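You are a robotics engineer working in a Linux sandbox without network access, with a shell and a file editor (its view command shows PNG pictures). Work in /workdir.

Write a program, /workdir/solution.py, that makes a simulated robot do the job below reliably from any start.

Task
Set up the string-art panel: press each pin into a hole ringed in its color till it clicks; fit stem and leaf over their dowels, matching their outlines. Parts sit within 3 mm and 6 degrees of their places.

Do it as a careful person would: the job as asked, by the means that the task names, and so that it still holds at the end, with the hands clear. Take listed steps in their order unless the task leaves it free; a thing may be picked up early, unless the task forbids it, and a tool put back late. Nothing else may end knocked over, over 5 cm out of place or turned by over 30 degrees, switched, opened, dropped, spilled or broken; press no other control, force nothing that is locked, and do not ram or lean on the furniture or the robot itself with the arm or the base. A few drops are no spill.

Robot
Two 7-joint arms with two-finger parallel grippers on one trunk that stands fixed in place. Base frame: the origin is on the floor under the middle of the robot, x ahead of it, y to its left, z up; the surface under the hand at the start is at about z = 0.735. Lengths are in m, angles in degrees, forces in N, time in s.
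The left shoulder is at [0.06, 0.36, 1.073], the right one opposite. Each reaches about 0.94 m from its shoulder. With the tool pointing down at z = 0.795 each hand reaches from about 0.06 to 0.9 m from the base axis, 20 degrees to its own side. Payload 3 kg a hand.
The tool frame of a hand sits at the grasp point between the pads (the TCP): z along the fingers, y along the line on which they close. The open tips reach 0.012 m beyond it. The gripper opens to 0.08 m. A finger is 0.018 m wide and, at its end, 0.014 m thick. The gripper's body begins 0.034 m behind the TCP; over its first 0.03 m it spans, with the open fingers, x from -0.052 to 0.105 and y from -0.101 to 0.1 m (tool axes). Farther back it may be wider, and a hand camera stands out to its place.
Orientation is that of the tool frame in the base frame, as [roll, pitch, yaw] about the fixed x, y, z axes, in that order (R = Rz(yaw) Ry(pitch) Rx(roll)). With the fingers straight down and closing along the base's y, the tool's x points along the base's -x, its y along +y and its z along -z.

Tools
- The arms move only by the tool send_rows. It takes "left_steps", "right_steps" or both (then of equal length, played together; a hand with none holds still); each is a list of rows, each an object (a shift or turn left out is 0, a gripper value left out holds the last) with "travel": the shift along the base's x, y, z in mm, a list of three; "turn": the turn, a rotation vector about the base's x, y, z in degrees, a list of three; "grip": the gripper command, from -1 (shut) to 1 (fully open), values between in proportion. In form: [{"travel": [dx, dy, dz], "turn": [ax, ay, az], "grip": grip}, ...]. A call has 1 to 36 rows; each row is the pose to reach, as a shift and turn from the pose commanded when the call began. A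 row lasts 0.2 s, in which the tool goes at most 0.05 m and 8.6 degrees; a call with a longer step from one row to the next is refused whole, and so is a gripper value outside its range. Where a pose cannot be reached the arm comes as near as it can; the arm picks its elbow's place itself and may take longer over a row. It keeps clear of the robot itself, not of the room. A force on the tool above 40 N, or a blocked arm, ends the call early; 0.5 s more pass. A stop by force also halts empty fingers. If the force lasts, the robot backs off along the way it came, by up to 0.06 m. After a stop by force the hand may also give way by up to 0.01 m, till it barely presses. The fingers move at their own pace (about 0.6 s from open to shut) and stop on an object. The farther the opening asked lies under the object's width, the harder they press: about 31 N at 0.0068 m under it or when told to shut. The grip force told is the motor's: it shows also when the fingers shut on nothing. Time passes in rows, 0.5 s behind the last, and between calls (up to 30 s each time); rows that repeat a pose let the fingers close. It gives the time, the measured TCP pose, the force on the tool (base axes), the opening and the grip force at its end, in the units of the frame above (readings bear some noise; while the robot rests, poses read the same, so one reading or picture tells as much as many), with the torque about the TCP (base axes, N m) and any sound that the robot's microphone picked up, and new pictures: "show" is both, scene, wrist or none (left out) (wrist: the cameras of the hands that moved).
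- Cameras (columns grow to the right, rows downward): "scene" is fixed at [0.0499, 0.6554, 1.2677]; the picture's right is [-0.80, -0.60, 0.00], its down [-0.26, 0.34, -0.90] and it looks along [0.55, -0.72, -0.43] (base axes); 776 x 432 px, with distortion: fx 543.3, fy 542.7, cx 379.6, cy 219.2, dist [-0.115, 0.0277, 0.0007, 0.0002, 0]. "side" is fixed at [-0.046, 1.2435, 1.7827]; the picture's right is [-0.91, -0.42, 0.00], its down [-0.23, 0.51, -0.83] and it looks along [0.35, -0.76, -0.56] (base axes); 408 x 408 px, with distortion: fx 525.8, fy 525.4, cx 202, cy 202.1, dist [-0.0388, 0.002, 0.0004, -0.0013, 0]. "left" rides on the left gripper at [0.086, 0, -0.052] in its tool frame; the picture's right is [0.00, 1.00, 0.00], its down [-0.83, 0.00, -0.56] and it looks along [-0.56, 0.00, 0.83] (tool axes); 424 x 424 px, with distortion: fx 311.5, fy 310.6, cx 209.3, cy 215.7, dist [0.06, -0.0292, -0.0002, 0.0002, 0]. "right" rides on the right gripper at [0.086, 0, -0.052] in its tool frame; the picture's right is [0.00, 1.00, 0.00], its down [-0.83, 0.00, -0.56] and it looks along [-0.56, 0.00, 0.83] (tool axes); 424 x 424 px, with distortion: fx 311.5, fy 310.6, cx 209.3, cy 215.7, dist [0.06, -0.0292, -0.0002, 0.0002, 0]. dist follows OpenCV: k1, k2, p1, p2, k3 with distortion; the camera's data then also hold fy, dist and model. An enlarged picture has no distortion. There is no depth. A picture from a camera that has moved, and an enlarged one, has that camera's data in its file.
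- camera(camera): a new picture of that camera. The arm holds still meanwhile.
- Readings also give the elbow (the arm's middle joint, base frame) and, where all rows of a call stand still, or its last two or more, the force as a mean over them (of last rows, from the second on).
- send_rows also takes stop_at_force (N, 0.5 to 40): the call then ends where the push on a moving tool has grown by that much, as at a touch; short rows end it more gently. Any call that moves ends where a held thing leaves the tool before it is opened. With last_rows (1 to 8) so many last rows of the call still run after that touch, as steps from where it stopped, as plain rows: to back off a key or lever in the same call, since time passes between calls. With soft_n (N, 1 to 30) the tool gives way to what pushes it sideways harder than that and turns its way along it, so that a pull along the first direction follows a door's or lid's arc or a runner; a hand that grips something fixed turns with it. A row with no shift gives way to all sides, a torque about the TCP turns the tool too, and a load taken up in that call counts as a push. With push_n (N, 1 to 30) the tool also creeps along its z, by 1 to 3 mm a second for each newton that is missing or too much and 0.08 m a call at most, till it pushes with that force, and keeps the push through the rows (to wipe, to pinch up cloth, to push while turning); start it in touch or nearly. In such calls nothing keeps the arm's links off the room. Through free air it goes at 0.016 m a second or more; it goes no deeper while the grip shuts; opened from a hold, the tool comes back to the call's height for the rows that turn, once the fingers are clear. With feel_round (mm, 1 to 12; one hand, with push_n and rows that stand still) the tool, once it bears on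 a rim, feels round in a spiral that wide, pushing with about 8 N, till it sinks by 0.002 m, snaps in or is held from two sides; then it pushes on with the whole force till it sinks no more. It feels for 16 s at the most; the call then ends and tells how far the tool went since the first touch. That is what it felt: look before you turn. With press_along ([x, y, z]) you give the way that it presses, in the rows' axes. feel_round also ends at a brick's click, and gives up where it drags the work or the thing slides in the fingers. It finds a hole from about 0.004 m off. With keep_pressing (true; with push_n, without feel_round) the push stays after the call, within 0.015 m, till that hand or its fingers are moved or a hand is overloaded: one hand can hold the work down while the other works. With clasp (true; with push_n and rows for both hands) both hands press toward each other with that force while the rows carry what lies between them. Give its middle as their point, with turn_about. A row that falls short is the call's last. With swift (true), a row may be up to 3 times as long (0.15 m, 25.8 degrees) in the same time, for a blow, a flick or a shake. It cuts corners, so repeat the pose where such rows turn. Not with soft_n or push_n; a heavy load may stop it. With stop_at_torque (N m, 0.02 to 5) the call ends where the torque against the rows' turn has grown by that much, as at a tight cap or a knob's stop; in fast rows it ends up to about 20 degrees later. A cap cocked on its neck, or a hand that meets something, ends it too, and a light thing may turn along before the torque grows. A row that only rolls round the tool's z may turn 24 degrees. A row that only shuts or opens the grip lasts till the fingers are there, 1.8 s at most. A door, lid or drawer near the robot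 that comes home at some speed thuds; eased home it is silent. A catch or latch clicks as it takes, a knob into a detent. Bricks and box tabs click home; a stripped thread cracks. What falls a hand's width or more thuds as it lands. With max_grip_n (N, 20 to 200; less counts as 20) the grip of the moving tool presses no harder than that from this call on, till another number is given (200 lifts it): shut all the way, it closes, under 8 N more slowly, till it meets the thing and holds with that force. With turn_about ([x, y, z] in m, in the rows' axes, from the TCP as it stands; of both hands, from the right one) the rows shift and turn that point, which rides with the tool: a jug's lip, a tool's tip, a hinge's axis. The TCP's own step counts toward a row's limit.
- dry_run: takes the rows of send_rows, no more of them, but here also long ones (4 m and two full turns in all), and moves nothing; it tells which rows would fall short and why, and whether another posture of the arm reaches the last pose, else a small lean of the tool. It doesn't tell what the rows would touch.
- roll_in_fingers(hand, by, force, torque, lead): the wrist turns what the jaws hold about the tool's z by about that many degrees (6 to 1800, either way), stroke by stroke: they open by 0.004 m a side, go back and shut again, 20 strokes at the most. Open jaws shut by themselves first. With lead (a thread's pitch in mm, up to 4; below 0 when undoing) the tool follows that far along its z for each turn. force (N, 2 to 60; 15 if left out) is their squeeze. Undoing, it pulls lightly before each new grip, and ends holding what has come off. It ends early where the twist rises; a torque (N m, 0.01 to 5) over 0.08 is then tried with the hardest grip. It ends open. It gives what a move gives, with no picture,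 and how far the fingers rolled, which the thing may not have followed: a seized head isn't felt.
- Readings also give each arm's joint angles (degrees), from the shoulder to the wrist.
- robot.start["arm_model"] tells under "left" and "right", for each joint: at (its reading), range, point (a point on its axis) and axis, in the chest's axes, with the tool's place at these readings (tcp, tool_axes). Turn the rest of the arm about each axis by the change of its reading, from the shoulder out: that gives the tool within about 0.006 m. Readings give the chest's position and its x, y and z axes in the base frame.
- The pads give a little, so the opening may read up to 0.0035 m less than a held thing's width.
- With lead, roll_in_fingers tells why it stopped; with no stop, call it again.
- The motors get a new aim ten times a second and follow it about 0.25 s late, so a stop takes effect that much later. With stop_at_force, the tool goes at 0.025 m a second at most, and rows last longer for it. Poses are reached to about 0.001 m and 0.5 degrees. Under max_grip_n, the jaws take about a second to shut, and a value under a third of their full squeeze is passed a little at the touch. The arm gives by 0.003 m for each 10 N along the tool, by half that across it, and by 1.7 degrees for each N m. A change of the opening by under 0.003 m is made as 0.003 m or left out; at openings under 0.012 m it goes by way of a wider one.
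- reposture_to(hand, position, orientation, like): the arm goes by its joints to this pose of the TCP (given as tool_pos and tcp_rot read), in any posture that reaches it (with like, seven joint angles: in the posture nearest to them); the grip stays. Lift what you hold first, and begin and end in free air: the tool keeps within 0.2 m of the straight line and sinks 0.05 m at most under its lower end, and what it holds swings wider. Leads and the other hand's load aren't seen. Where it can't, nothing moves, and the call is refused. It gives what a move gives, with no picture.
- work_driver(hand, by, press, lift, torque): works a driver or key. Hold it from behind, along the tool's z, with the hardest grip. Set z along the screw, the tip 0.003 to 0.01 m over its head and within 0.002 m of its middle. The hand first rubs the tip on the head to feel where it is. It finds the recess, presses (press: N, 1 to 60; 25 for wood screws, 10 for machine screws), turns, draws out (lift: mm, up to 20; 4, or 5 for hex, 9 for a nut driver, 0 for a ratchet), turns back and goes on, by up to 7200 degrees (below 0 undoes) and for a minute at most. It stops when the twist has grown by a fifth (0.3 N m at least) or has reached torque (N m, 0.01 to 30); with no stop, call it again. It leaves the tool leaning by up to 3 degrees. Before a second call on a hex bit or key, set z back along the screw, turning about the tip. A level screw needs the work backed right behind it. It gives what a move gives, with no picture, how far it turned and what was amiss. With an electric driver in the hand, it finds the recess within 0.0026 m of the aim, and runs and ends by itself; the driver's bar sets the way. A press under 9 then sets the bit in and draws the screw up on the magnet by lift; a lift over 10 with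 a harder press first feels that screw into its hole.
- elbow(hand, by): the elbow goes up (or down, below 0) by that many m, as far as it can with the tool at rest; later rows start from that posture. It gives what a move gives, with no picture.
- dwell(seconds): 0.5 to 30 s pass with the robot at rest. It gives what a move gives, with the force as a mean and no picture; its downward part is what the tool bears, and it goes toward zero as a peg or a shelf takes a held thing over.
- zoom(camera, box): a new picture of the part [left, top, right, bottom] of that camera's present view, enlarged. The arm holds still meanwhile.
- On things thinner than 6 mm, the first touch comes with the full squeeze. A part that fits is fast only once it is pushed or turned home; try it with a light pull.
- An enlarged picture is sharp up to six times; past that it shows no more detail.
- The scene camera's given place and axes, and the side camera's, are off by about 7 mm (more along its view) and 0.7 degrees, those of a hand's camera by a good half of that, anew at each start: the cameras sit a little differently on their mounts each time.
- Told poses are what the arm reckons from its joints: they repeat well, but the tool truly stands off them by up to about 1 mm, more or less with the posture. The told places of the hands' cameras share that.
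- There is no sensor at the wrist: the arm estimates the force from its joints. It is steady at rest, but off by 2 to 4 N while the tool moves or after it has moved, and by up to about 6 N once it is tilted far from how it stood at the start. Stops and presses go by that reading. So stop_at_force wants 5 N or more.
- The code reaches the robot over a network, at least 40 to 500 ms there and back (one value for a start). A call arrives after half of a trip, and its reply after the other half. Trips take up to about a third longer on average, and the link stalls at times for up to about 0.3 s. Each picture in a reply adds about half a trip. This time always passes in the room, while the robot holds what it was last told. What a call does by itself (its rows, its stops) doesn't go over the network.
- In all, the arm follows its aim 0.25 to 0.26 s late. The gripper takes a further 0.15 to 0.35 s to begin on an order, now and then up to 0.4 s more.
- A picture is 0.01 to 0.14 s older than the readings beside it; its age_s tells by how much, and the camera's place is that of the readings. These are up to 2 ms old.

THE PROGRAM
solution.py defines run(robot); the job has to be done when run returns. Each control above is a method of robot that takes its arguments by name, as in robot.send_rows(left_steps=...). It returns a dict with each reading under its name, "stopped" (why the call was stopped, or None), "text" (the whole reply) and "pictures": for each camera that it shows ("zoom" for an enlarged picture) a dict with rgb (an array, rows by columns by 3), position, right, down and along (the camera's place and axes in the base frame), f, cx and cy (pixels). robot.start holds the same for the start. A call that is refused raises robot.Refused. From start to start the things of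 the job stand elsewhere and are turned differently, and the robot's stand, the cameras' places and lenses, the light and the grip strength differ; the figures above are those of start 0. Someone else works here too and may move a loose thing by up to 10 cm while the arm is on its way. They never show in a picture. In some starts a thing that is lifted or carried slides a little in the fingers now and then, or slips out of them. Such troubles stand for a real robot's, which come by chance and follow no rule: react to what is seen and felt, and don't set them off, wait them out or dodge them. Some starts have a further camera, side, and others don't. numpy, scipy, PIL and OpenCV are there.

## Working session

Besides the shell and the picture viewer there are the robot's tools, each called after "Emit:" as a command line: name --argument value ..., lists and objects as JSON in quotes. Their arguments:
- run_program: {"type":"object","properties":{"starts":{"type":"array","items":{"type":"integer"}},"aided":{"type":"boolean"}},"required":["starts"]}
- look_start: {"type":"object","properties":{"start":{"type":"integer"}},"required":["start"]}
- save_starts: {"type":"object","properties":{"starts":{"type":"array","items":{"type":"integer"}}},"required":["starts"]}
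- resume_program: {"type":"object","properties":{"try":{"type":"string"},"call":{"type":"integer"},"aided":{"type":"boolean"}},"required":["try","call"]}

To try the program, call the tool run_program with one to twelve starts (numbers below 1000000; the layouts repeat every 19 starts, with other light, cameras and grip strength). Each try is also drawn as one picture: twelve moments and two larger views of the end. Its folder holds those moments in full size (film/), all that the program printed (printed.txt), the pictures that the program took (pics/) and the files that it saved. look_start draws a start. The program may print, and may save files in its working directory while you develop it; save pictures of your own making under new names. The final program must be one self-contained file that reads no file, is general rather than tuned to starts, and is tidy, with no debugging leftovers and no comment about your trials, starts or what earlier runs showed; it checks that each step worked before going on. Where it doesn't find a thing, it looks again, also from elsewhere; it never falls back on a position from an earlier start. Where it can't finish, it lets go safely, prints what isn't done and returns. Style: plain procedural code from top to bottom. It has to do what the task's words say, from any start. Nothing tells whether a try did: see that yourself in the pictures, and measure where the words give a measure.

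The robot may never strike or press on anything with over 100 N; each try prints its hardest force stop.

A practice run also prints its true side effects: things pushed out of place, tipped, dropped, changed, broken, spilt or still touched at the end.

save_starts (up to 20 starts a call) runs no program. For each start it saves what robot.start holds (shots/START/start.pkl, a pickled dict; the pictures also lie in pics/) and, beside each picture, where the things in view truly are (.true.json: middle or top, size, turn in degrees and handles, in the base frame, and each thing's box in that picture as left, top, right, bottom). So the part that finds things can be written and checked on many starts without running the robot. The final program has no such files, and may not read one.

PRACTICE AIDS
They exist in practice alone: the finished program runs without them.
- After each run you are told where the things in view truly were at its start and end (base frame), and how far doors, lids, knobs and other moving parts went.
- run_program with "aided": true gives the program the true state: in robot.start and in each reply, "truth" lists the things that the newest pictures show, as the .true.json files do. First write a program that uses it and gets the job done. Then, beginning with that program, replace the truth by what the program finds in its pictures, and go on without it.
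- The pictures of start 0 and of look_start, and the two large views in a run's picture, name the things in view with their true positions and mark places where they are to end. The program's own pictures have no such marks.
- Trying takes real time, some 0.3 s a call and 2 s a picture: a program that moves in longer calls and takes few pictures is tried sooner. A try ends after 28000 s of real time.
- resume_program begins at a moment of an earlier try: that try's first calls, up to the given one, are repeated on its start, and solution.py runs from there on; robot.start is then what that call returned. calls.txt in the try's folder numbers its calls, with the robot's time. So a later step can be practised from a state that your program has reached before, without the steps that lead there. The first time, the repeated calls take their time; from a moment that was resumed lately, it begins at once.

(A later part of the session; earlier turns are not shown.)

```bash
cd /workdir && cat src/c_panel.py src/d_parts.py
```

```text
# ---------------------------------------------------------------- the panel

def paint_panel(x, y):
    bright = (np.abs(x) < PANEL_HALF) & (np.abs(y) < PANEL_HALF)
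    bright &= np.hypot((np.abs(x) - 38 * MM) / 50, (y + 28 * MM) / 65) > MM
    bright &= np.hypot(x / 45, (y + 28 * MM) / 68) > MM
    for hole in HOLES:
        bright |= np.hypot(x - hole[0], y - hole[1]) < RING_RADIUS
    return bright


def search_panel(views, low, high, cell, angles, least=0.5):
    """Rough pose of the panel's face within an area, or None."""
    grid = make_grid(low, high, world["table"] + PANEL_THICK, cell)
    red = overhead(views, grid, "rgb")[0][..., 0].copy()
    best, pose = least, None
    for angle, stencil in turned_stencils(paint_panel, 0.118, cell, angles):
        score = cv2.matchTemplate(red, stencil, cv2.TM_CCOEFF_NORMED)
        if score.max() > best:
            i, j = np.array(np.unravel_index(score.argmax(), score.shape)) + len(stencil) // 2
            best, pose = score.max(), np.append(grid[i, j], angle)
    return pose


def find_ring(view, guess, slack):
    """Middle and colour of the printed ring near a point, or None."""
    cell = 0.25 * MM
    reach = 10 * MM
    grid = make_grid(guess - reach - slack, guess + reach + slack, guess[2], cell)
    stencil = next(turned_stencils(lambda x, y: (np.hypot(x, y) > 3.4 * MM) & (np.hypot(x, y) < RING_RADIUS),
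                                   reach, cell, [0]))[1]
    red = sampled(view["rgb"][..., 0], project(view, grid))
    score = cv2.matchTemplate(red, stencil, cv2.TM_CCOEFF_NORMED)
    if score.max() < 0.5:
        return None
    middle = grid[tuple(np.array(np.unravel_index(score.argmax(), score.shape)) + len(stencil) // 2)]
    rays = np.array([heading(a) for a in np.radians(np.arange(0, 360, 6))])
    radii = np.arange(6.0, 10.6, 0.1) * MM
    if sampled(unhidden(view).astype(np.float32), project(view, middle + rays[None] * reach)).min() < 0.99:
        return None
    for _ in range(2):
        strip = sampled(view["rgb"], project(view, middle + rays[:, None] * radii[:, None]))
        slope = np.linalg.norm(ndimage.gaussian_filter1d(strip, 4, axis=1, order=1, mode="nearest"), axis=2)
        weight = np.maximum(slope - 0.6 * slope.max(1, keepdims=True), 1e-9)
        edge = weight @ radii / weight.sum(1)
        clear = slope.max(1) > 0.6 * np.median(slope.max(1))
        design = np.column_stack([rays[clear, :2], np.ones(clear.sum())])
        fit = least_squares(lambda q: design @ q - edge[clear] / MM, [0, 0, 8], loss="cauchy", f_scale=0.1)
        middle = middle + np.append(fit.x[:2], 0) * MM
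    if (np.abs(fit.fun) < 0.3).sum() < 0.6 * len(rays) or abs(fit.x[2] - 8.2) > 0.8:
        return None
    red, _, blue = np.median(strip[:, :5].reshape(-1, 3), 0)
    return {"at": middle, "pixel": project(view, middle), "colour": "orange" if red > 1.5 * blue else "white"}


def find_rings(view, pose, slack):
    found = {k: find_ring(view, hole, slack) for k, hole in enumerate(placed(HOLES, pose))}
    return {k: ring for k, ring in found.items() if ring}


def find_dowel(view, guess):
    """Foot of the dowel near a point, or None."""
    cell = 0.2 * MM
    grid = make_grid(guess - 14 * MM, guess + 14 * MM, guess[2] + DOWEL_HEIGHT / 2, cell)
    rgb = sampled(cv2.GaussianBlur(view["rgb"], (0, 0), 1.5), project(view, grid)) + 8
    warmth = rgb[..., 0] / rgb[..., 2]
    warmth = warmth / np.median(warmth) - 1
    blobs = ndimage.label(warmth > max(0.06, 0.4 * np.percentile(warmth[30:-30, 30:-30], 95)))[0]
    sizes = np.bincount(blobs[45:-45, 45:-45].ravel(), minlength=2)
    blob = ndimage.binary_fill_holes(blobs == sizes[1:].argmax() + 1)
    if not 20 < blob.sum() * (cell / MM) ** 2 < 130:
        return None
    return grid[blob].mean(0) - UP * DOWEL_HEIGHT / 2


def over_panel(points, margin=0.0):
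    local = (points - world["panel"][:3]) @ turn("z", np.degrees(world["panel"][3]))
    return np.abs(local[..., :2]).max(-1) < PANEL_HALF + margin


def solve_mount(views, pose):
    """Where a hand's camera truly sits and where the panel lies, from several views of its rings."""
    sightings = []
    for view in views:
        rough = search_panel([view], pose[:2] - 0.15, pose[:2] + 0.15, 2 * MM, pose[3] + np.radians([-3, 0, 3]))
        rings = find_rings(view, pose if rough is None else rough, 10 * MM)
        if len(rings) >= 5:
            sightings.append((view, list(rings), np.array([ring["pixel"] for ring in rings.values()])))
    if len(sightings) < 3:
        return None
    start = np.concatenate([np.zeros(6), pose])
    spread = np.array([0.005, 0.005, 0.01, 0.01, 0.01, 0.01, 1, 1, 0.003, 1])

    def misses(q):
        parts = [(project(corrected(view, q[:6]), placed(HOLES[ks], q[6:])) - pixels).ravel()
                 for view, ks, pixels in sightings]
        return np.concatenate(parts + [0.5 * (q - start) / spread])

    fit = least_squares(misses, start, loss="soft_l1", f_scale=0.4, x_scale=0.002)
    if np.median(np.abs(fit.fun)) > 0.4 or np.percentile(np.abs(fit.fun), 90) > 1.5:
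        return None
    return fit.x[:6], fit.x[6:]


# ---------------------------------------------------------------- pins and cutouts in pictures

def ramp(values, zero, one):
    return np.clip((values - zero) / (one - zero), 0, 1).astype(np.float32)


def with_layers(view):
    """The view with layers that tell how much each pixel looks like each material, judged against the table."""
    rgb = cv2.GaussianBlur(view["rgb"], (0, 0), 0.8) + 8
    visible = unhidden(view) > 0
    level = rgb.max(2)
    ground = ground_points(view, world["table"] + PANEL_THICK)
    around = visible & (ground[..., 0] > world["nearest"] - 0.05) & ~over_panel(ground, 5 * MM)
    around = around if around.mean() > 0.15 else visible
    low, high = np.percentile(level[around], [8, 35])
    relative = rgb / np.median(rgb[around & (level >= low) & (level <= high)], 0)
    grey = around & (relative.max(2) < 1.2 * relative.min(2)) & (relative.min(2) < 1.7) & (level < 180)
    blur = min(0.02 * view["f"] / abs(view["eye"][2] - world["table"]), 60)
    for _ in range(2):
        weight = ndimage.binary_erosion(grey, iterations=2).astype(np.float32)[..., None]
        mean = (rgb * weight).sum((0, 1)) / (weight.sum() + 1) + 1
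        local = cv2.GaussianBlur(np.dstack([rgb * weight, weight])[::4, ::4], (0, 0), blur / 4)
        local = cv2.resize(local, rgb.shape[1::-1])
        local = (local[..., :3] + 0.003 * mean) / (local[..., 3:] + 0.003)
        relative = rgb / local
        tint = relative.max(2) / relative.min(2)
        grey = around & (tint < 1.2) & (relative.min(2) < 1.25)
    red, green, blue = relative.transpose(2, 0, 1)
    excess = relative.max(2) - np.minimum(relative.min(2), 1.2 * np.maximum(mean[1] / local[..., 1], 1))
    layers = {"table": ramp(excess / np.maximum(0.3, 0.42 * ndimage.maximum_filter(excess, 13)), 1.3, 0.7),
              "white": ramp(relative.min(2), 1.15, 1.45) * (1 - ramp(tint, 1.2, 1.35)),
              "orange": ramp(red / green, 1.35, 1.6) * ramp(red / blue, 1.9, 2.5),
              "wood": ramp(red / blue, 1.1, 1.25) * (1 - ramp(red / green, 1.35, 1.6)) * ramp(red / green, 0.9, 1.0),
              "stem": ramp(red / green, 1.15, 1.3) * ramp(red / blue, 1.25, 1.5),
              "leaf": ramp(green / red, 1.08, 1.2) * ramp(green / blue, 1.2, 1.45),
              "level": view["rgb"].max(2)}
    return dict(view, **{name: layer * visible for name, layer in layers.items()})


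def pin_radius(z):
    return np.interp(z, PIN_PROFILE[:, 0], PIN_PROFILE[:, 1], left=-1, right=-1)


def paint_pin(x, y):
    """Head, the band round the head, shank and the strips beside the shank of a pin lying along x."""
    x, y = x / MM, np.abs(y) / MM
    off = np.hypot(np.maximum(np.abs(x) - 4, 0), np.maximum(y - 4.5, 0))
    return [off < 1.2, (off > 4) & (off < 7) & (x < 6), (x > 16) & (x < 25) & (y < 2.1),
            (x > 17) & (x < 27) & (y > 4.5) & (y < 7.5)]


def paint_cutout(kind):
    """Face, holes and the band round a cutout."""
    canvas = np.zeros((400, 400), np.uint8)
    cv2.fillPoly(canvas, [np.round(OUTLINES[kind] / MM * 4 + 200).astype(np.int32)], 1)
    depth = (ndimage.distance_transform_edt(canvas) - ndimage.distance_transform_edt(1 - canvas)) / 4

    def paint(x, y):
        inside = ndimage.map_coordinates(depth, [y / MM * 4 + 200, x / MM * 4 + 200], order=1, cval=-99)
        hole = np.hypot(np.abs(x) - HOLE_OFFSET[kind], y) / MM
        return [(inside > 0.5) & (hole > 4.5), hole < 2.5, (inside < -1.5) & (inside > -7)]
    return paint


@functools.cache
def part_stencils(kind):
    """For each region of a part, a matrix that averages a 71 mm patch over it, one column for each turn."""
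    paint = paint_cutout(kind) if kind in OUTLINES else paint_pin
    stack = np.array([stencil for _, stencil in turned_stencils(paint, 35 * MM, MM, SEARCH_TURNS)])
    stack = stack.reshape(stack.shape[:2] + (-1,)).transpose(1, 2, 0)
    return stack / stack.sum(1, keepdims=True)


def patches(layer, cells):
    windows = np.lib.stride_tricks.sliding_window_view(np.pad(layer, 35), (71, 71))
    return windows[cells].reshape(-1, 71 * 71)


def peaks(score):
    return [tuple(cell) for cell in np.argwhere((score > 0.25) & (score == ndimage.maximum_filter(score, 21)))]


def standing_pin(kind, hole):
    return {"kind": kind, "at": hole + UP * PIN_COLLAR, "axes": hand_axes(), "floor": hole[2]}


def spot_lying(view, kind, low, high):
    """Candidates for pins or cutouts of one kind that lie on the table within an area."""
    is_cutout = kind in OUTLINES
    grid = make_grid(low, high, world["table"] + (CUTOUT_THICK if is_cutout else 7.5 * MM), MM)
    own, level = (sampled(view[name], project(view, grid)) for name in (kind, "level"))
    filled = cv2.blur(own, (9, 9))
    likely = filled * (1 - cv2.blur(own, (71, 71) if is_cutout else (23, 23))) * (filled > 0.5) * ~over_panel(grid)
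    cells = np.nonzero(likely > max(0.2, np.sort(likely, None)[-3000:][0]))
    own = patches(own, cells)
    if is_cutout:
        face, holes, band = part_stencils(kind)
        level = patches(level, cells)
        score = (own @ face) ** 3 * (1 - own @ band) * ramp(level @ holes / (level @ face + 1), 0.95, 0.4)
    else:
        head, band, shank, strips = part_stencils("pin")
        pixels = project(view, grid - UP * 3.5 * MM)
        wood, table = (patches(sampled(view[name], pixels), cells) for name in ("wood", "table"))
        score = (own @ head) * (1 - own @ band) * (wood @ shank) * np.sqrt(table @ strips)
    best, best_angle = np.zeros_like(filled), np.zeros_like(filled)
    best[cells], best_angle[cells] = score.max(1), np.degrees(SEARCH_TURNS[score.argmax(1)])
    lie = turn("y", 0 if is_cutout else 90 + PIN_DROOP)
    return [{"kind": kind, "at": grid[cell], "axes": turn("z", best_angle[cell]) @ lie, "floor": world["table"],
             "score": best[cell]} for cell in peaks(best)]


def spot_standing(view, kind, low, high):
    """Candidates for pins of one colour that stand in the wooden holder."""
    grid = make_grid(low, high, world["table"] + HOLDER_THICK, MM)
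    own, wood = (sampled(view[name], project(view, grid + UP * PIN_COLLAR)) for name in (kind, "wood"))
    radius = np.hypot(*np.mgrid[-16:17, -16:17])
    disc, ring = (region / region.sum() for region in (radius < 6.5, (radius > 10) & (radius < 16)))
    score = cv2.filter2D(own, -1, disc) * cv2.filter2D(wood * (1 - own), -1, ring) ** 2 * ~over_panel(grid)
    return [dict(standing_pin(kind, grid[cell]), score=score[cell]) for cell in peaks(score)]


def find_parts(view, kinds, low, high):
    """The pins and cutouts of some kinds that a view shows within an area."""
    parts = []
    for kind in kinds:
        parts += [fit_part([view], part, [3, 3, 0.3, 2, 2, 10]) for part in spot_lying(view, kind, low, high)]
        if kind in PIN_COLOURS:
            parts += [fit_part([view], part, [3, 3, 0.3, 1, 1, 1]) for part in spot_standing(view, kind, low, high)]
    return [dict(part, belief=part["match"] * np.sqrt(part["score"])) for part in parts]


def pin_contour(pin, eye, detailed):
    """Points on a pin's outline (if detailed, also on its rims) as seen from the eye, and the outward directions."""
    axis = pin["axes"][:, 2]
    side = unit(np.cross(axis, eye - pin["at"]))
    zs = np.arange(-4.25, 25, 0.5) * MM
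    points = [np.outer(zs, axis) + np.outer(pin_radius(zs), sign * side) for sign in (1, -1)]
    tangents = [np.tile(axis, (2 * len(zs), 1))]
    for z, radius in PIN_PROFILE:
        angles = np.arange(0, 2 * np.pi, 0.5 * MM / radius)
        spokes = np.outer(np.cos(angles), side) + np.outer(np.sin(angles), np.cross(axis, side))
        points.append(z * axis + radius * spokes)
        tangents.append(np.cross(axis, spokes))
    points, tangents = np.vstack(points), np.vstack(tangents)
    rays = unit(points + pin["at"] - eye)
    normals = unit(np.cross(tangents, rays))
    normals *= np.sign((normals * (points - np.outer(points @ axis, axis))).sum(1, keepdims=True))
    probes, depths = points + 0.12 * MM * normals, np.arange(-18, -0.7 if detailed else 18, 0.5) * MM
    along = (probes @ axis)[:, None] + np.outer(rays @ axis, depths)
    squares = (probes ** 2).sum(1)[:, None] + 2 * np.outer((probes * rays).sum(1), depths) + depths ** 2
    clear = (squares - along ** 2 > np.maximum(pin_radius(along), 0) ** 2).all(1)
    clear &= points[:, 2] + pin["at"][2] > pin["floor"] - MM if "floor" in pin else np.abs(points[:, 1]) < 6 * MM
    return points[clear] + pin["at"], normals[clear]


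def cutout_contour(part, eye):
    """Points on a cutout's outline and on the rims of its holes, and the outward direction at each."""
    corners = OUTLINES[part["kind"]]
    points, outward = [], []
    for a, b in zip(corners, np.roll(corners, -1, 0)):
        for distance in np.arange(1.5 * MM, np.linalg.norm(b - a) - MM, MM):
            point = np.append(a + unit(b - a) * distance, 0)
            outward.append(unit([b[1] - a[1], a[0] - b[0], 0]))
            wall_shows = outward[-1] @ (part["axes"].T @ (eye - part["at"]) - point) > 0
            points.append(point - UP * CUTOUT_THICK * wall_shows)
    for sign in (1, -1):
        for angle in np.radians(np.arange(0, 360, 6)):
            points.append(heading(angle) * CUTOUT_BORE + [sign * HOLE_OFFSET[part["kind"]], 0, 0])
            outward.append(-heading(angle))
    points, outward = np.array(points) @ part["axes"].T + part["at"], np.array(outward) @ part["axes"].T
    normals = unit(np.cross(np.cross(part["axes"][:, 2], outward), points - eye))
    return points, normals * np.sign((normals * outward).sum(1, keepdims=True))


def contour(part, eye, detailed=False):
    return cutout_contour(part, eye) if part["kind"] in OUTLINES else pin_contour(part, eye, detailed)


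def nearest_edges(view, points, normals, reach):
    """For each outline point: how far out the picture's edge lies, its contrast and whether it is bright inside."""
    offsets = np.linspace(-reach, reach, 41)
    pixels = project(view, points[:, None] + normals[:, None] * offsets[:, None])
    pixel_size = np.linalg.norm(points.mean(0) - view["eye"]) / view["f"]
    sigma = max(1.0, pixel_size * 20 / reach)
    strip = sampled(cv2.GaussianBlur(view["rgb"], (0, 0), 0.8), pixels)
    change = ndimage.gaussian_filter1d(strip, sigma, axis=1, order=1, mode="nearest") * sigma * 2.5
    slope = np.linalg.norm(change, axis=2)
    peak = (np.sqrt(slope) * np.exp(-0.5 * (offsets / reach) ** 2)).argmax(1)
    rows = np.arange(len(points))
    near = np.abs(np.arange(41) - peak[:, None]) <= 3 * sigma
    weight = np.maximum(slope - 0.7 * slope[rows, peak][:, None], 1e-9) * near
    inside = (pixels.min((1, 2)) > 1) & (pixels.max((1, 2)) < len(view["rgb"]) - 2)
    return (weight @ offsets / weight.sum(1), slope[rows, peak] * inside,
            -np.sign(change[rows, peak].sum(1)) * pixel_size)


def fit_part(views, guess, spread, reach=2 * MM):
    """Move a part's outline onto the edges in the views; spread (mm, degrees) says how sure the guess is."""
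    stiffness = 1 / np.concatenate([np.array(spread[:3]) * MM, np.radians(spread[3:]), [0.3]])
    part = dict(guess)
    for fraction in (1, 1, 0.7, 0.5, 0.35, 0.25, 0, 0):
        rows, gaps, contrasts, reaches = [], [], [], []
        for view in views:
            width = max(fraction * reach, 0.5 * MM, 4 * np.linalg.norm(part["at"] - view["eye"]) / view["f"])
            points, normals = contour(part, view["eye"], width < 0.8 * MM)
            gap, contrast, glow = nearest_edges(view, points, normals, width)
            rows.append(np.column_stack([normals, np.cross(points - part["at"], normals), glow]))
            gaps.append(gap)
            contrasts.append(contrast)
            reaches.append(np.full(len(gap), width))
        rows, gaps, contrasts, reaches = (np.concatenate(x) for x in (rows, gaps, contrasts, reaches))
        pull = np.concatenate([guess["at"] - part["at"],
                               Rotation.from_matrix(guess["axes"] @ part["axes"].T).as_rotvec(), [0.3]])
        step = np.zeros(7)
        for scale in (1.0, 0.5, 0.25, 0.15):
            weight = ramp(contrasts, 6, 25) / np.sqrt(1 + ((gaps - rows @ step) / (scale * reaches)) ** 4)
            weight = weight / (0.6 * reaches)
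            step = np.linalg.lstsq(np.vstack([rows * weight[:, None], np.diag(stiffness)]),
                                   np.concatenate([gaps * weight, pull * stiffness]), rcond=None)[0]
        part["at"] = part["at"] + step[:3]
        part["axes"] = Rotation.from_rotvec(step[3:6]).as_matrix() @ part["axes"]
    part["match"] = float(np.mean((np.abs(gaps - rows @ step) < 0.33 * reaches) & (contrasts > 10)))
    return part
```

```bash
cd /workdir && cat src/e_room.py src/f_motion.py
```

```text
# ---------------------------------------------------------------- room to work

def cells_of(points):
    index = np.round((np.clip(points[..., :2], CHART_LOW, CHART_HIGH) - CHART_LOW) / MM).astype(int)
    return index[..., 0], index[..., 1]


def chart(views, low, high):
    """Note where in an area the views show the bare table. Gives the mask of what they show covered."""
    grid = make_grid(np.round(low, 3), high, world["table"] + 8 * MM, MM)
    bare, seen = overhead(views, grid, "table")
    panel = over_panel(grid)
    world["bare"][cells_of(grid[seen])] = ndimage.median_filter((bare > 0.5) & ~panel, 3)[seen]
    return (bare <= 0.5) & seen & ~over_panel(grid, 15 * MM)


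def chart_table(views):
    """Chart the table, the wall at its right edge, and for each y the foot of the leaflets at its far side."""
    covered = ndimage.binary_opening(chart(views, CHART_LOW, CHART_HIGH), np.ones((3, 11)))
    blobs = ndimage.label(ndimage.binary_dilation(covered, np.ones((5, 1))))[0]
    leaflets = np.isin(blobs, blobs[-1]) & covered
    feet = np.where(leaflets.any(0), CHART_LOW[0] + leaflets.argmax(0) * MM, CHART_HIGH[0])
    world["leaflet_feet"] = ndimage.minimum_filter1d(feet, 31)
    world["wall"] = CHART_LOW[1] + (world["bare"].sum(0) > 100).argmax() * MM


def headroom(position, angles):
    """How far the gripper's body stays above the things on the table and off the wall."""
    points = hand_points() @ hand_axes(*angles).T + position
    behind_foot = points[:, 0] - world["leaflet_feet"][cells_of(points)[1]] + 5 * MM
    tops = np.clip(behind_foot * LEAFLET_SLOPE, CLUTTER_HEIGHT, LEAFLET_HEIGHT)
    tops = np.maximum(tops, POST_HEIGHT * (post_distance(points) < 22 * MM))
    return min((points[:, 2] - tops).min() - world["table"], points[:, 1].min() - world["wall"])


def post_distance(points, but=None):
    """How far points are from the nearest dowel or standing pin."""
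    posts = [part["at"] for part in world["parts"] if is_upright(part) and part["belief"] > 0.6 and part is not but]
    if world["panel"] is not None:
        posts += list(placed(np.vstack([HOLES[sorted(world["filled"])], *DOWELS.values()]), world["panel"]))
    return np.linalg.norm(points[..., None, :2] - np.reshape(posts, (-1, 3))[:, :2], axis=-1).min(-1, initial=1)


@functools.cache
def hand_points():
    return np.vstack([box_points(low, high, 20) for low, high in HAND_BOXES]) * MM


def overreach(hand, position, axes):
    """The shift by which a tool pose lies beyond the arm's reach."""
    fingers = axes[:, 2]
    arm = position - fingers * WRIST_BACK - SHOULDER * [1, SIDE[hand], 1]
    stretch = np.hypot(arm @ fingers, np.linalg.norm(np.cross(arm, fingers)) - WRIST_OFFSET)
    return unit(arm) * (stretch - np.clip(stretch, *WRIST_REACH))


def workable(hand, position, angles):
    """The angles with the yaw counted as the wrist can take it; None if out of reach or short of room."""
    axes = hand_axes(*angles)
    x, y, _ = position - axes[:, 2] * WRIST_BACK - SHOULDER * [1, SIDE[hand], 1]
    easy_yaw = np.degrees(np.arctan2(y, x)) - 45 * SIDE[hand]
    twist = (angles[0] - easy_yaw + 180) % 360 - 180
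    lifted = np.append(position[:2], world["table"] + TRAVEL_HEIGHT)
    out_of_reach = any(overreach(hand, point, axes).any() for point in (position, lifted))
    if out_of_reach or abs(twist) > 150 or headroom(position, angles) < 0:
        return None
    return np.array([easy_yaw + twist, angles[1], angles[2]])


def is_upright(part):
    return part["kind"] in PIN_COLOURS and abs(part["axes"][2, 2]) > 0.7


def middle(part):
    return part["at"] + part["axes"][:, 2] * (PIN_TOP + PIN_TIP) / 2 * (part["kind"] in PIN_COLOURS)


def lengthwise(part):
    """The way a part points, in degrees."""
    x, y, _ = part["axes"][:, 0 if part["kind"] in OUTLINES else 2]
    return np.degrees(np.arctan2(y, x))


def silhouette(part):
    return contour(part, part["at"] + [0, 0.01, 1])[0]


def cleared(bare, part):
    """A copy of the chart without a part."""
    canvas = bare.astype(np.uint8)
    hull = cv2.convexHull(np.column_stack(cells_of(silhouette(part))[::-1]).astype(np.int32))
    cv2.fillConvexPoly(canvas, hull, 1)
    cv2.polylines(canvas, [hull], True, 1, 4)
    return canvas > 0


def room_around(part):
    """A function that tells how far points are from the nearest other thing."""
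    grid = make_grid(np.round(part["at"] - 0.08, 3), part["at"] + 0.08, 0, MM)
    free = cleared(world["bare"], part)[cells_of(grid)]
    if part["floor"] > world["table"] + 5 * MM:
        free = post_distance(grid, part) > 7 * MM
    free[0] = False
    room = (ndimage.distance_transform_edt(free) - ndimage.distance_transform_edt(~free) - 0.5) * MM
    return lambda points: ndimage.map_coordinates(room, np.moveaxis(points - grid[0, 0], -1, 0)[:2] / MM, order=1)


def place_fingers(outline, room, position, angles):
    """Where along the closing line each finger has the most play, and the lesser of the two plays."""
    axes = hand_axes(angles[0])
    corners = box_points([-FINGER_HALF_WIDTH, 0, -8 * MM], [FINGER_HALF_WIDTH, 0, FINGER_TIP], 1) @ turn("y", angles[1]).T
    back, front = corners[:, 0].min(), corners[:, 0].max()
    sole = make_grid([back, 0], [front, FINGER_THICK], 0, MM).reshape(-1, 3)
    local = (outline - position) @ axes
    between = local[(local[:, 0] > back - 2 * MM) & (local[:, 0] < front + 2 * MM), 1]
    gaps = np.arange(6, 1, -0.5) * MM
    faces, plays = [], []
    for side in (1, -1):
        reach = (between * side).max() + gaps
        soles = (sole + reach[:, None, None] * [0, 1, 0]) * [1, side, 1]
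        play = np.minimum(gaps, room(soles @ axes.T + position).min(1))
        faces.append(side * reach[play.argmax()])
        plays.append(play.max())
    return faces, min(plays)


def reaching_down(point, angles):
    """Tool position with the pads over a point of a surface and the finger tips just clear of it."""
    axes = hand_axes(*angles)
    lowest = FINGER_TIP * abs(axes[2, 2]) + FINGER_HALF_WIDTH * abs(axes[2, 0])
    pad = axes @ [-3 * MM * np.sign(np.round(angles[1])), 0, 7 * MM]
    return point - pad * [1, 1, 0] + UP * (lowest + 1.2 * MM)


def plan_grip(hand, part):
    """The best grip from above. A grip that isn't 'direct' only serves to move the part to a better place."""
    outline, room, upright = silhouette(part), room_around(part), is_upright(part)
    floor = part["at"][2] + PIN_SEAT[2] - FINGER_TIP - MM if upright else part["floor"]
    grips = []
    for skew in range(0, 360, 10):
        slant = 0 if upright else abs((skew + 90) % 180 - 90)
        point = np.append((part["at"] if slant < 45 else middle(part))[:2], floor)
        leans = ([lengthwise(part) + skew, pitch, 0] for pitch in (0, 12, -12, 22, 30, -20) if not 40 < slant < 80)
        angles = first_of(workable(hand, reaching_down(point, lean), lean) for lean in leans)
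        if angles is None:
            continue
        axes = hand_axes(angles[0])
        direct = slant == 0 and can_finish(hand, part, angles)
        flaw = 2.2 * (not direct) + 0.04 * min(slant, 100 - slant) + 0.03 * abs(angles[1])
        for slide in (0, -2, 2, -4, 4):
            position = reaching_down(point, angles) + axes[:, 0] * slide * MM
            faces, play = place_fingers(outline, room, position, angles)
            merit = min(play / MM, 4) - flaw - 0.15 * abs(slide) - 0.002 * abs(angles[0] + 60 * SIDE[hand])
            grips.append({"hand": hand, "position": position + axes[:, 1] * np.mean(faces), "angles": angles,
                          "opening": faces[0] - faces[1], "direct": direct, "merit": merit})
    return max(grips, key=lambda grip: grip["merit"], default=None)


def can_finish(hand, part, angles):
    """Whether a hand that takes a part at these angles can bring it to its place without putting it down."""
    if is_upright(part):
        return angles[1] == 0
    if part["kind"] in PIN_COLOURS:
        return hand == "right" and hand_axes(*angles)[:, 2] @ part["axes"][:, 2] > -0.03
    seat = cutout_seat(placed(DOWELS[part["kind"]], world["panel"]), part["kind"])
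    return workable(hand, seat["at"], angles + [lengthwise(seat) - lengthwise(part), 0, 0]) is not None


def cutout_seat(dowels, kind):
    x, y, _ = dowels[1] - dowels[0]
    return {"kind": kind, "at": np.mean(dowels, 0) + UP * CUTOUT_THICK, "axes": turn("z", np.degrees(np.arctan2(y, x)))}


def best_grip(part):
    grips = [grip for grip in (plan_grip(hand, part) for hand in SIDE) if grip]
    return max(grips, key=lambda grip: grip["merit"] + 0.5 * (grip["hand"] == "right"), default=None)


def free_spot(near):
    """An open place on the table that both hands reach, no nearer its front edge than other things lay."""
    x, y = world["panel"][:2]
    spots = make_grid([world["nearest"], y - 0.3], [x + 0.1, y + 0.3], world["table"], 5 * MM).reshape(-1, 3)
    room = ndimage.distance_transform_edt(world["bare"])[cells_of(spots)] * MM
    stretch = np.max([np.linalg.norm(spots + UP * WRIST_BACK - SHOULDER * [1, side, 1], axis=1) for side in (1, -1)], 0)
    merit = (np.minimum(room, 0.05) + 0.2 * np.minimum(spots[:, 0] - world["nearest"], 0.05)
             - np.maximum(stretch - 0.04 - WRIST_REACH[1], 0) - 0.02 * np.linalg.norm(spots - near, axis=1))
    return spots[merit.argmax()]


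# ---------------------------------------------------------------- moving and looking

class Setback(Exception):
    """A step did not work out."""


def note_reply(hand, reply):
    world["reply"] = reply
    world["yaw"][hand] = tool_angles(hand)[0]
    world["sounds"].append(str(reply.get("heard")))
    return reply


def send(robot, hand, rows, **options):
    return note_reply(hand, robot.send_rows(**{hand + "_steps": rows}, **options))


def tool_pose(hand):
    reply = world["reply"]
    return reply[hand + "_tool_pos"] + UP * world["height_error"][hand], turn("xyz", reply[hand + "_tcp_rot"])


def opening(hand):
    return world["reply"][hand + "_width"]


def force(hand):
    return np.array(world["reply"][hand + "_wrist_force"])


def hand_angles(axes, near_yaw):
    """Yaw, pitch and roll of tool axes, with the yaw counted from the nearest full turn."""
    yaw, roll, pitch = Rotation.from_matrix(axes @ np.diag([-1.0, 1.0, -1.0])).as_euler("ZXY", degrees=True)
    return np.array([near_yaw + (yaw - near_yaw + 180) % 360 - 180, pitch, -roll])


def tool_angles(hand):
    return hand_angles(tool_pose(hand)[1], world["yaw"][hand])


def row(start, position, axes):
    spin = Rotation.from_matrix(axes @ start[1].T).as_rotvec(degrees=True)
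    return {"travel": ((position - start[0]) / MM).tolist(), "turn": spin.tolist()}


def move(robot, hand, position, angles=None, stride=30 * MM, pivot=(0, 0, 0), **options):
    """Move the tool so that the pivot (tool axes) goes in a straight line. Tells why it stopped early, if so."""
    start, axes = world["aim"][hand]
    first = hand_angles(axes, world["yaw"][hand])
    angles = first if angles is None else np.asarray(angles, float)
    start, goal = start + axes @ pivot, position + hand_axes(*angles) @ pivot
    count = int(max(np.linalg.norm(goal - start) / stride, np.abs(angles - first).sum() / 8)) + 1
    for shares in np.array_split(np.arange(1, count + 1) / count, (count + 20) // 21):
        rows = []
        for share in shares:
            axes = hand_axes(*(first + (angles - first) * share))
            point = start + (goal - start) * share - axes @ pivot
            pose = (point - overreach(hand, point, axes) * (share < 1 and stride > 20 * MM), axes)
            rows.append(row(world["aim"][hand], *pose))
        stopped = send(robot, hand, rows + rows[-1:], **options)["stopped"]
        world["aim"][hand] = tool_pose(hand) if stopped else pose
        if stopped:
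            return stopped
    return None


def go(robot, hand, position, angles=None, **options):
    """Move through free air and make sure that the tool got there."""
    for _ in range(3):
        stopped = move(robot, hand, position, angles, **options)
        miss = row(tool_pose(hand), np.asarray(position), world["aim"][hand][1])
        if not stopped and np.linalg.norm(miss["travel"]) < 2 and np.linalg.norm(miss["turn"]) < 1.5:
            return
        world["aim"][hand] = tool_pose(hand)
        if stopped:
            break
    raise Setback(f"the {hand} hand fell short ({stopped})")


def rise(robot, hand, height, **options):
    """Go straight up till the tool is at least this high above the table."""
    position = tool_pose(hand)[0]
    if position[2] < world["table"] + height - 3 * MM:
        go(robot, hand, np.append(position[:2], world["table"] + height), **options)


def travel(robot, hand, position, angles):
    """Go to a pose by a way that is high enough to clear everything on the table."""
    if tool_angles(hand)[1] < -45:
        go(robot, hand, tool_pose(hand)[0], [world["yaw"][hand], 0, 0])
    start, first = tool_pose(hand)[0], tool_angles(hand)
    position, angles = np.asarray(position, float), np.asarray(angles, float)
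    for height in np.arange(TRAVEL_HEIGHT, 0.38, 0.02):
        begin_at, end_at = (np.maximum(point, [-9, -9, world["table"] + height]) for point in (start, position))
        if all(headroom(begin_at + (end_at - begin_at) * share, first + (angles - first) * share) > 0.015
               for share in np.linspace(0, 1, 30)):
            break
    rise(robot, hand, height)
    go(robot, hand, end_at, angles)
    if end_at[2] > position[2]:
        go(robot, hand, position, angles)


def tuck_elbow(robot, hand):
    """Elbows drift outward as the arms work: bring one back up and in, away from the wall."""
    joints = np.array(world["reply"][hand + "_joint angles"])
    drift = joints[2] - TUCKED
    if abs(drift) > 10 and abs(joints[1]) < 35:
        position, orientation = (world["reply"][hand + name] for name in ("_tool_pos", "_tcp_rot"))
        like = (joints + drift * np.array([1, 0, -1, 0, 0, 0, 0])).tolist()
        note_reply(hand, robot.reposture_to(hand=hand, position=position, orientation=orientation, like=like))
        world["aim"][hand] = tool_pose(hand)


def park(robot, hand):
    position, angles = REST[hand]
    if np.linalg.norm(tool_pose(hand)[0] - position) > 5 * MM:
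        travel(robot, hand, position, angles)
        tuck_elbow(robot, hand)


def make_way(robot, hand):
    park(robot, "left" if hand == "right" else "right")


def set_opening(robot, hand, width):
    send(robot, hand, [{"grip": float(np.clip(2 * width / WIDE_OPEN - 1, -1, 1))}] * 2)


def look(robot, hand, at=None, radius=None):
    """A picture of a hand's camera: all of it, or enlarged round a point."""
    size = world["lens"][hand]["size"]
    box = [0, 0, size, size]
    if at is not None:
        position, axes = tool_pose(hand)
        view = in_tool(dict(world["lens"][hand], hand=hand))
        local = axes.T @ (at - position)
        half = int(np.clip(radius * view["f"] / ((local - view["eye"]) @ view["axes"][:, 2]), size / 12, size / 2))
        u, v = np.clip(project(view, local), half, size - half).astype(int).tolist()
        box = [u - half, v - half, u + half, v + half]
    return make_view(hand, robot.zoom(camera=hand, box=box)["pictures"]["zoom"], opening(hand))


def hover(robot, hand, point, height, near_yaw):
    """Bring a hand's camera over a point, as nearly plumb as reach and room allow."""
    inward = unit((SHOULDER * [1, SIDE[hand], 1] - point) * [1, 1, 0])
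    options = itertools.product((0, 0.03, 0.06, 0.12), (0, 0.04, 0.08), range(-180, 180, 20))
    for back, extra, swing in sorted(options, key=lambda o: 3000 * o[0] + 800 * o[1] + abs(o[2])):
        position = point + inward * back + UP * (height + extra) - hand_axes(near_yaw + swing, 24) @ EYE
        angles = workable(hand, position - UP * 0.02, [near_yaw + swing, 24, 0])
        if angles is not None:
            make_way(robot, hand)
            travel(robot, hand, position, angles)
            tuck_elbow(robot, hand)
            return
    raise Setback(f"the {hand} hand can't get a view of {np.round(point, 2)}")


def begin(robot):
    world.clear()
    size = np.round((CHART_HIGH - CHART_LOW) / MM).astype(int) + 1
    world.update(reply=robot.start, sounds=[], yaw={}, aim={}, lens={}, mount={}, mount_error={}, height_error={},
                 table=TABLE_HEIGHT, bare=np.zeros(size, bool), leaflet_feet=np.full(size[1], CHART_HIGH[0]),
                 wall=CHART_LOW[1], panel=None, parts=[], carried=None, ring_colours={}, filled=set(), fitted=set())
    for hand in SIDE:
        world["yaw"][hand] = world["height_error"][hand] = 0.0
        world["mount_error"][hand] = np.zeros(6)
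        position, axes = world["aim"][hand] = tool_pose(hand)
        view = make_view(hand, robot.start["pictures"][hand], opening(hand))
        world["mount"][hand] = (axes.T @ (view["eye"] - position), axes.T @ view["axes"])
        world["lens"][hand] = {"f": view["f"], "centre": view["centre"], "size": len(view["rgb"])}
```

```bash
cd /workdir && cat src/g_survey.py src/h_handle.py
```

```text
# ---------------------------------------------------------------- finding things

def survey(robot, height=0.0):
    """Pictures of the whole table from both hands."""
    views = []
    for hand in ("right", "left"):
        make_way(robot, hand)
        set_opening(robot, hand, WIDE_OPEN)
        for position, angles in LOOKOUTS[hand]:
            travel(robot, hand, position + UP * height, angles)
            views.append(look(robot, hand))
    return views


def calibrate(robot, hand):
    """Measure how a hand's camera sits on its mount by looking at the panel's rings from several sides."""
    make_way(robot, hand)
    views = []
    for yaw, pitch, distance in ((0, 20, 0.26), (-50, 0, 0.24), (0, 0, 0.19), (70, 10, 0.24), (35, 10, 0.28)) * 2:
        angles = [-SIDE[hand] * yaw, pitch, 0]
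        position = world["panel"][:3] - hand_axes(*angles) @ (EYE + GAZE * distance)
        travel(robot, hand, position - overreach(hand, position, hand_axes(*angles)), angles)
        views.append(look(robot, hand))
        solution = solve_mount(views[-4:], world["panel"]) if len(views) >= 4 else None
        if solution:
            world["mount_error"][hand], world["panel"] = solution
            error = world["table"] + PANEL_THICK - world["panel"][2]
            world["height_error"][hand] += error
            world["panel"][2] += error
            world["aim"][hand][0][2] += error
            return
    raise Setback(f"the {hand} camera can't make out the panel's rings")


def track_panel(*views):
    """Update the panel's pose and its rings' colours. Tells whether the views show it."""
    pose = world["panel"]
    if pose is not None:
        pose = search_panel(views, pose[:2] - 0.135, pose[:2] + 0.135, 2 * MM, pose[3] + np.radians(range(-3, 4)), 0.75)
    if pose is None:
        pose = search_panel(views, CHART_LOW, CHART_HIGH, 4 * MM, np.radians(range(0, 360, 4)), 0.5)
    if pose is not None:
        pose = search_panel(views, pose[:2] - 0.125, pose[:2] + 0.125, MM, pose[3] + np.radians(range(-3, 4)), 0.5)
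    if pose is None:
        return False
    world["panel"] = pose
    for view in views:
        for hole, ring in find_rings(view, pose, 5 * MM).items():
            world["ring_colours"].setdefault(hole, ring["colour"])
    return True


def wanted():
    """The kinds of the parts that are not in place yet, once for each part."""
    pins = [colour for hole, colour in world["ring_colours"].items() if hole not in world["filled"]]
    return pins + [kind for kind in OUTLINES if kind not in world["fitted"]]


def take_stock(views):
    """Chart the table and list the loose parts that the views show."""
    views = [with_layers(view) for view in views]
    chart_table(views)
    found = []
    for view in views:
        centre = view["eye"] + view["axes"][:, 2] * (view["eye"][2] - world["table"])
        found += find_parts(view, set(wanted()), centre - 0.24, centre + 0.24)
    world["parts"] = []
    for part in sorted(found, key=lambda part: -part["belief"]):
        known = any(np.linalg.norm(part["at"] - other["at"]) < 12 * MM for other in world["parts"])
        before_leaflets = part["at"][0] < world["leaflet_feet"][cells_of(part["at"])[1]]
        if part["belief"] > 0.4 and before_leaflets and not known:
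            world["parts"].append(dict(part, tries=0))
    world["nearest"] = min([world["nearest"]] + [part["at"][0] for part in world["parts"] if part["belief"] > 0.7])


def get_ready(robot):
    """Find the panel, calibrate both hand cameras on it and list the parts."""
    for hand in SIDE:
        rise(robot, hand, 0.305)
    for height in (0, 0.03, 0.06):
        views = survey(robot, height)
        if track_panel(*views):
            break
    else:
        raise Setback("the panel is nowhere to be seen")
    world["nearest"] = world["panel"][0] - PANEL_HALF
    chart_table([with_layers(view) for view in views])
    for hand in SIDE:
        calibrate(robot, hand)
    take_stock([corrected(view, world["mount_error"][view["hand"]]) for view in views])


def next_part(kinds):
    """Of the likeliest candidates for the wanted parts, the one that is easiest to take; or None."""
    choices = []
    for kind in kinds:
        parts = [part for part in world["parts"] if part["kind"] == kind and part["tries"] < 4]
        for part in sorted(parts, key=lambda part: -part["belief"])[:wanted().count(kind)]:
            grip = best_grip(part)
            choices.append(((grip["merit"] if grip else -20) + part["belief"] - 3 * part["tries"], part, grip))
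    if not choices:
        return None, None
    _, part, grip = max(choices, key=lambda choice: choice[0])
    return part, grip["hand"] if grip else "left" if part["at"][1] > 0 else "right"


def forget(part):
    world["parts"] = [other for other in world["parts"] if other is not part]


def inspect(robot, hand, part):
    """Look at a part from straight above and update it, following it if it has been moved a little way."""
    for _ in range(2):
        centre = middle(part)
        hover(robot, hand, centre, 0.24, -40 * SIDE[hand])
        for radius in (0.06, 0.16):
            view = with_layers(look(robot, hand, centre, radius))
            chart([view], centre - radius, centre + radius)
            others = [other["at"] for other in world["parts"] if other is not part and other["kind"] == part["kind"]]
            found = [new for new in find_parts(view, [part["kind"]], centre - radius, centre + radius)
                     if new["belief"] > 0.45 and all(np.linalg.norm(new["at"] - at) > 8 * MM for at in others)]
            if found:
                break
        else:
            break
        part.update(max(found, key=lambda new: new["belief"] - np.linalg.norm(middle(new) - centre)))
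        if np.linalg.norm(middle(part) - centre) < 15 * MM:
            return
    forget(part)
    raise Setback(f"no {part['kind']} part lies near {np.round(part['at'][:2], 2)}")


# ---------------------------------------------------------------- taking and holding

def into_tool(hand, part):
    position, axes = tool_pose(hand)
    return {"kind": part["kind"], "at": axes.T @ (part["at"] - position), "axes": axes.T @ part["axes"]}


def out_of_tool(hand, held):
    position, axes = tool_pose(hand)
    return {"kind": held["kind"], "at": position + axes @ held["at"], "axes": axes @ held["axes"]}


def holds(hand):
    return opening(hand) > 2 * MM and world["reply"][hand + "_gripper_force"] > 8


def in_hand(robot, hand, guess):
    """Measure how a part sits in the fingers, in tool axes."""
    if not holds(hand):
        raise Setback(f"the {guess['kind']} part is not in the {hand} hand")
    radius = 34 * MM if guess["kind"] in OUTLINES else 25 * MM
    view = in_tool(look(robot, hand, middle(out_of_tool(hand, guess)), radius))
    across = np.cross(unit(guess["at"] - view["eye"]), [0, 1, 0])
    fits = []
    for tilts, shifts in (((-9, 0, 9), range(-3, 4)), (range(-45, 46, 9), range(-10, 11, 2))):
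        for tilt, shift, reach in itertools.product(tilts, shifts, (0.75 * MM, 2 * MM)):
            nudged = dict(guess, at=guess["at"] + across * shift * MM, axes=turn("y", tilt) @ guess["axes"])
            fits.append(fit_part([view], nudged, [5, 1, 5, 4, 10, 6], reach))
        held = max(fits, key=lambda fit: fit["match"])
        if held["match"] > 0.7:
            break
    if held["match"] < 0.45:
        raise Setback(f"the {guess['kind']} part sits badly in the {hand} hand")
    return held


def pick(robot, part, grip):
    """Take a part as planned and lift it. Gives where it should sit in the tool."""
    hand, position, angles = grip["hand"], grip["position"], grip["angles"]
    make_way(robot, hand)
    set_opening(robot, hand, grip["opening"])
    travel(robot, hand, position + UP * 0.03, angles)
    view = with_layers(look(robot, hand, middle(part), 0.035))
    seen = fit_part([view], part, [2, 2, 0.5, 6, 6, 4])
    if seen["match"] > 0.6:
        position = position + (seen["at"] - part["at"]) * [1, 1, 0]
        part.update(seen)
    elif sampled(view[part["kind"]], project(view, part["at"][None, None] + UP * 3 * MM)) < 0.2:
        raise Setback(f"the {part['kind']} part has gone from under the hand")
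    stopped = move(robot, hand, position, angles, stop_at_force=7)
    if tool_pose(hand)[0][2] > position[2] + 2.5 * MM:
        raise Setback(f"the fingers met something beside the {part['kind']} part ({stopped})")
    set_opening(robot, hand, 0)
    held = into_tool(hand, part)
    if grip["direct"]:
        held["at"][1] = 0
    if not holds(hand):
        raise Setback(f"the fingers missed the {part['kind']} part")
    forget(part)
    world["bare"] = cleared(world["bare"], part)
    world["carried"] = dict(part, pitch=45 if is_upright(part) else angles[1])
    rise(robot, hand, TRAVEL_HEIGHT, stride=15 * MM)
    if not holds(hand):
        raise Setback(f"the {part['kind']} part slipped out as it was lifted")
    return held


def put_down(robot, hand):
    """Lay the carried part on an open place of the table."""
    make_way(robot, hand)
    part = world["carried"]
    spot = free_spot(tool_pose(hand)[0])
    options = ([world["yaw"][hand] + swing, part["pitch"], 0] for swing in sorted(range(-180, 180, 15), key=abs))
    angles = first_of(workable(hand, reaching_down(spot, angles) + UP * 0.02, angles) for angles in options)
    angles = [0, 0, 0] if angles is None else angles
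    travel(robot, hand, reaching_down(spot, angles) + UP * 0.04, angles)
    move(robot, hand, reaching_down(spot, angles), angles, stop_at_force=6)
    set_opening(robot, hand, max(opening(hand) + 10 * MM, 24 * MM))
    world["carried"] = None
    world["parts"].append(dict(part, at=spot + UP * 7 * MM, floor=spot[2], belief=5,
                               axes=turn("y", 90 * (part["kind"] in PIN_COLOURS))))
    rise(robot, hand, TRAVEL_HEIGHT)


def swing_of(pin):
    """Angle between a held pin and the fingers, positive toward the camera."""
    return np.degrees(np.arctan2(pin["axes"][0, 2], pin["axes"][2, 2]))


def on_shank(held):
    """Where the left tool has to be to grip the shank of the pin in the right hand."""
    pin, vise = out_of_tool("right", held), hand_axes(*VISE)
    across, _, along = np.abs(vise.T @ pin["axes"][:, 2])
    depth = max(PIN_COLLAR + 1.5 * MM, 14 * MM - held["at"] @ held["axes"][:, 2])
    return pin["at"] + pin["axes"][:, 2] * (depth + 9 * MM * (across + along)) - vise[:, 2] * 3 * MM


def regrasp(robot, held):
    """The left hand holds the pin by its shank while the right hand swings round behind the head."""
    meeting = np.array([max(0.5, world["panel"][0] - 0.03), -0.05, world["table"] + HANDOVER_HEIGHT])
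    travel(robot, "right", meeting, [90, -5, 0])
    tuck_elbow(robot, "right")
    angles = [90, -5 - max(swing_of(held), 0), 0]
    if swing_of(held) > 0:
        go(robot, "right", meeting, angles)
    if abs(opening("left") - 24 * MM) > 2 * MM:
        set_opening(robot, "left", 24 * MM)
    if tool_angles("left")[1] > -85:
        go(robot, "left", REST["left"][0], VISE)
    go(robot, "left", on_shank(held) + [0, 0.035, 0], VISE, stride=45 * MM)
    held = in_hand(robot, "right", held)
    go(robot, "left", on_shank(held), VISE, stride=12 * MM)
    set_opening(robot, "left", 0)
    if not holds("left"):
        raise Setback("the left hand missed the pin's shank")
    pin = out_of_tool("right", held)
    world["carried"]["pitch"] = 45
    set_opening(robot, "right", 24 * MM)
    angles = [90, angles[1] + swing_of(held), 0]
    go(robot, "right", pin["at"] - hand_axes(*angles) @ PIN_SEAT, angles, pivot=PIN_SEAT)
    set_opening(robot, "right", 0)
    if abs(opening("right") - 13 * MM) > 2.5 * MM:
        raise Setback("the right hand missed the pin's head")
    set_opening(robot, "left", 24 * MM)
    go(robot, "left", REST["left"][0], VISE, stride=45 * MM)
    return into_tool("right", pin)
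```

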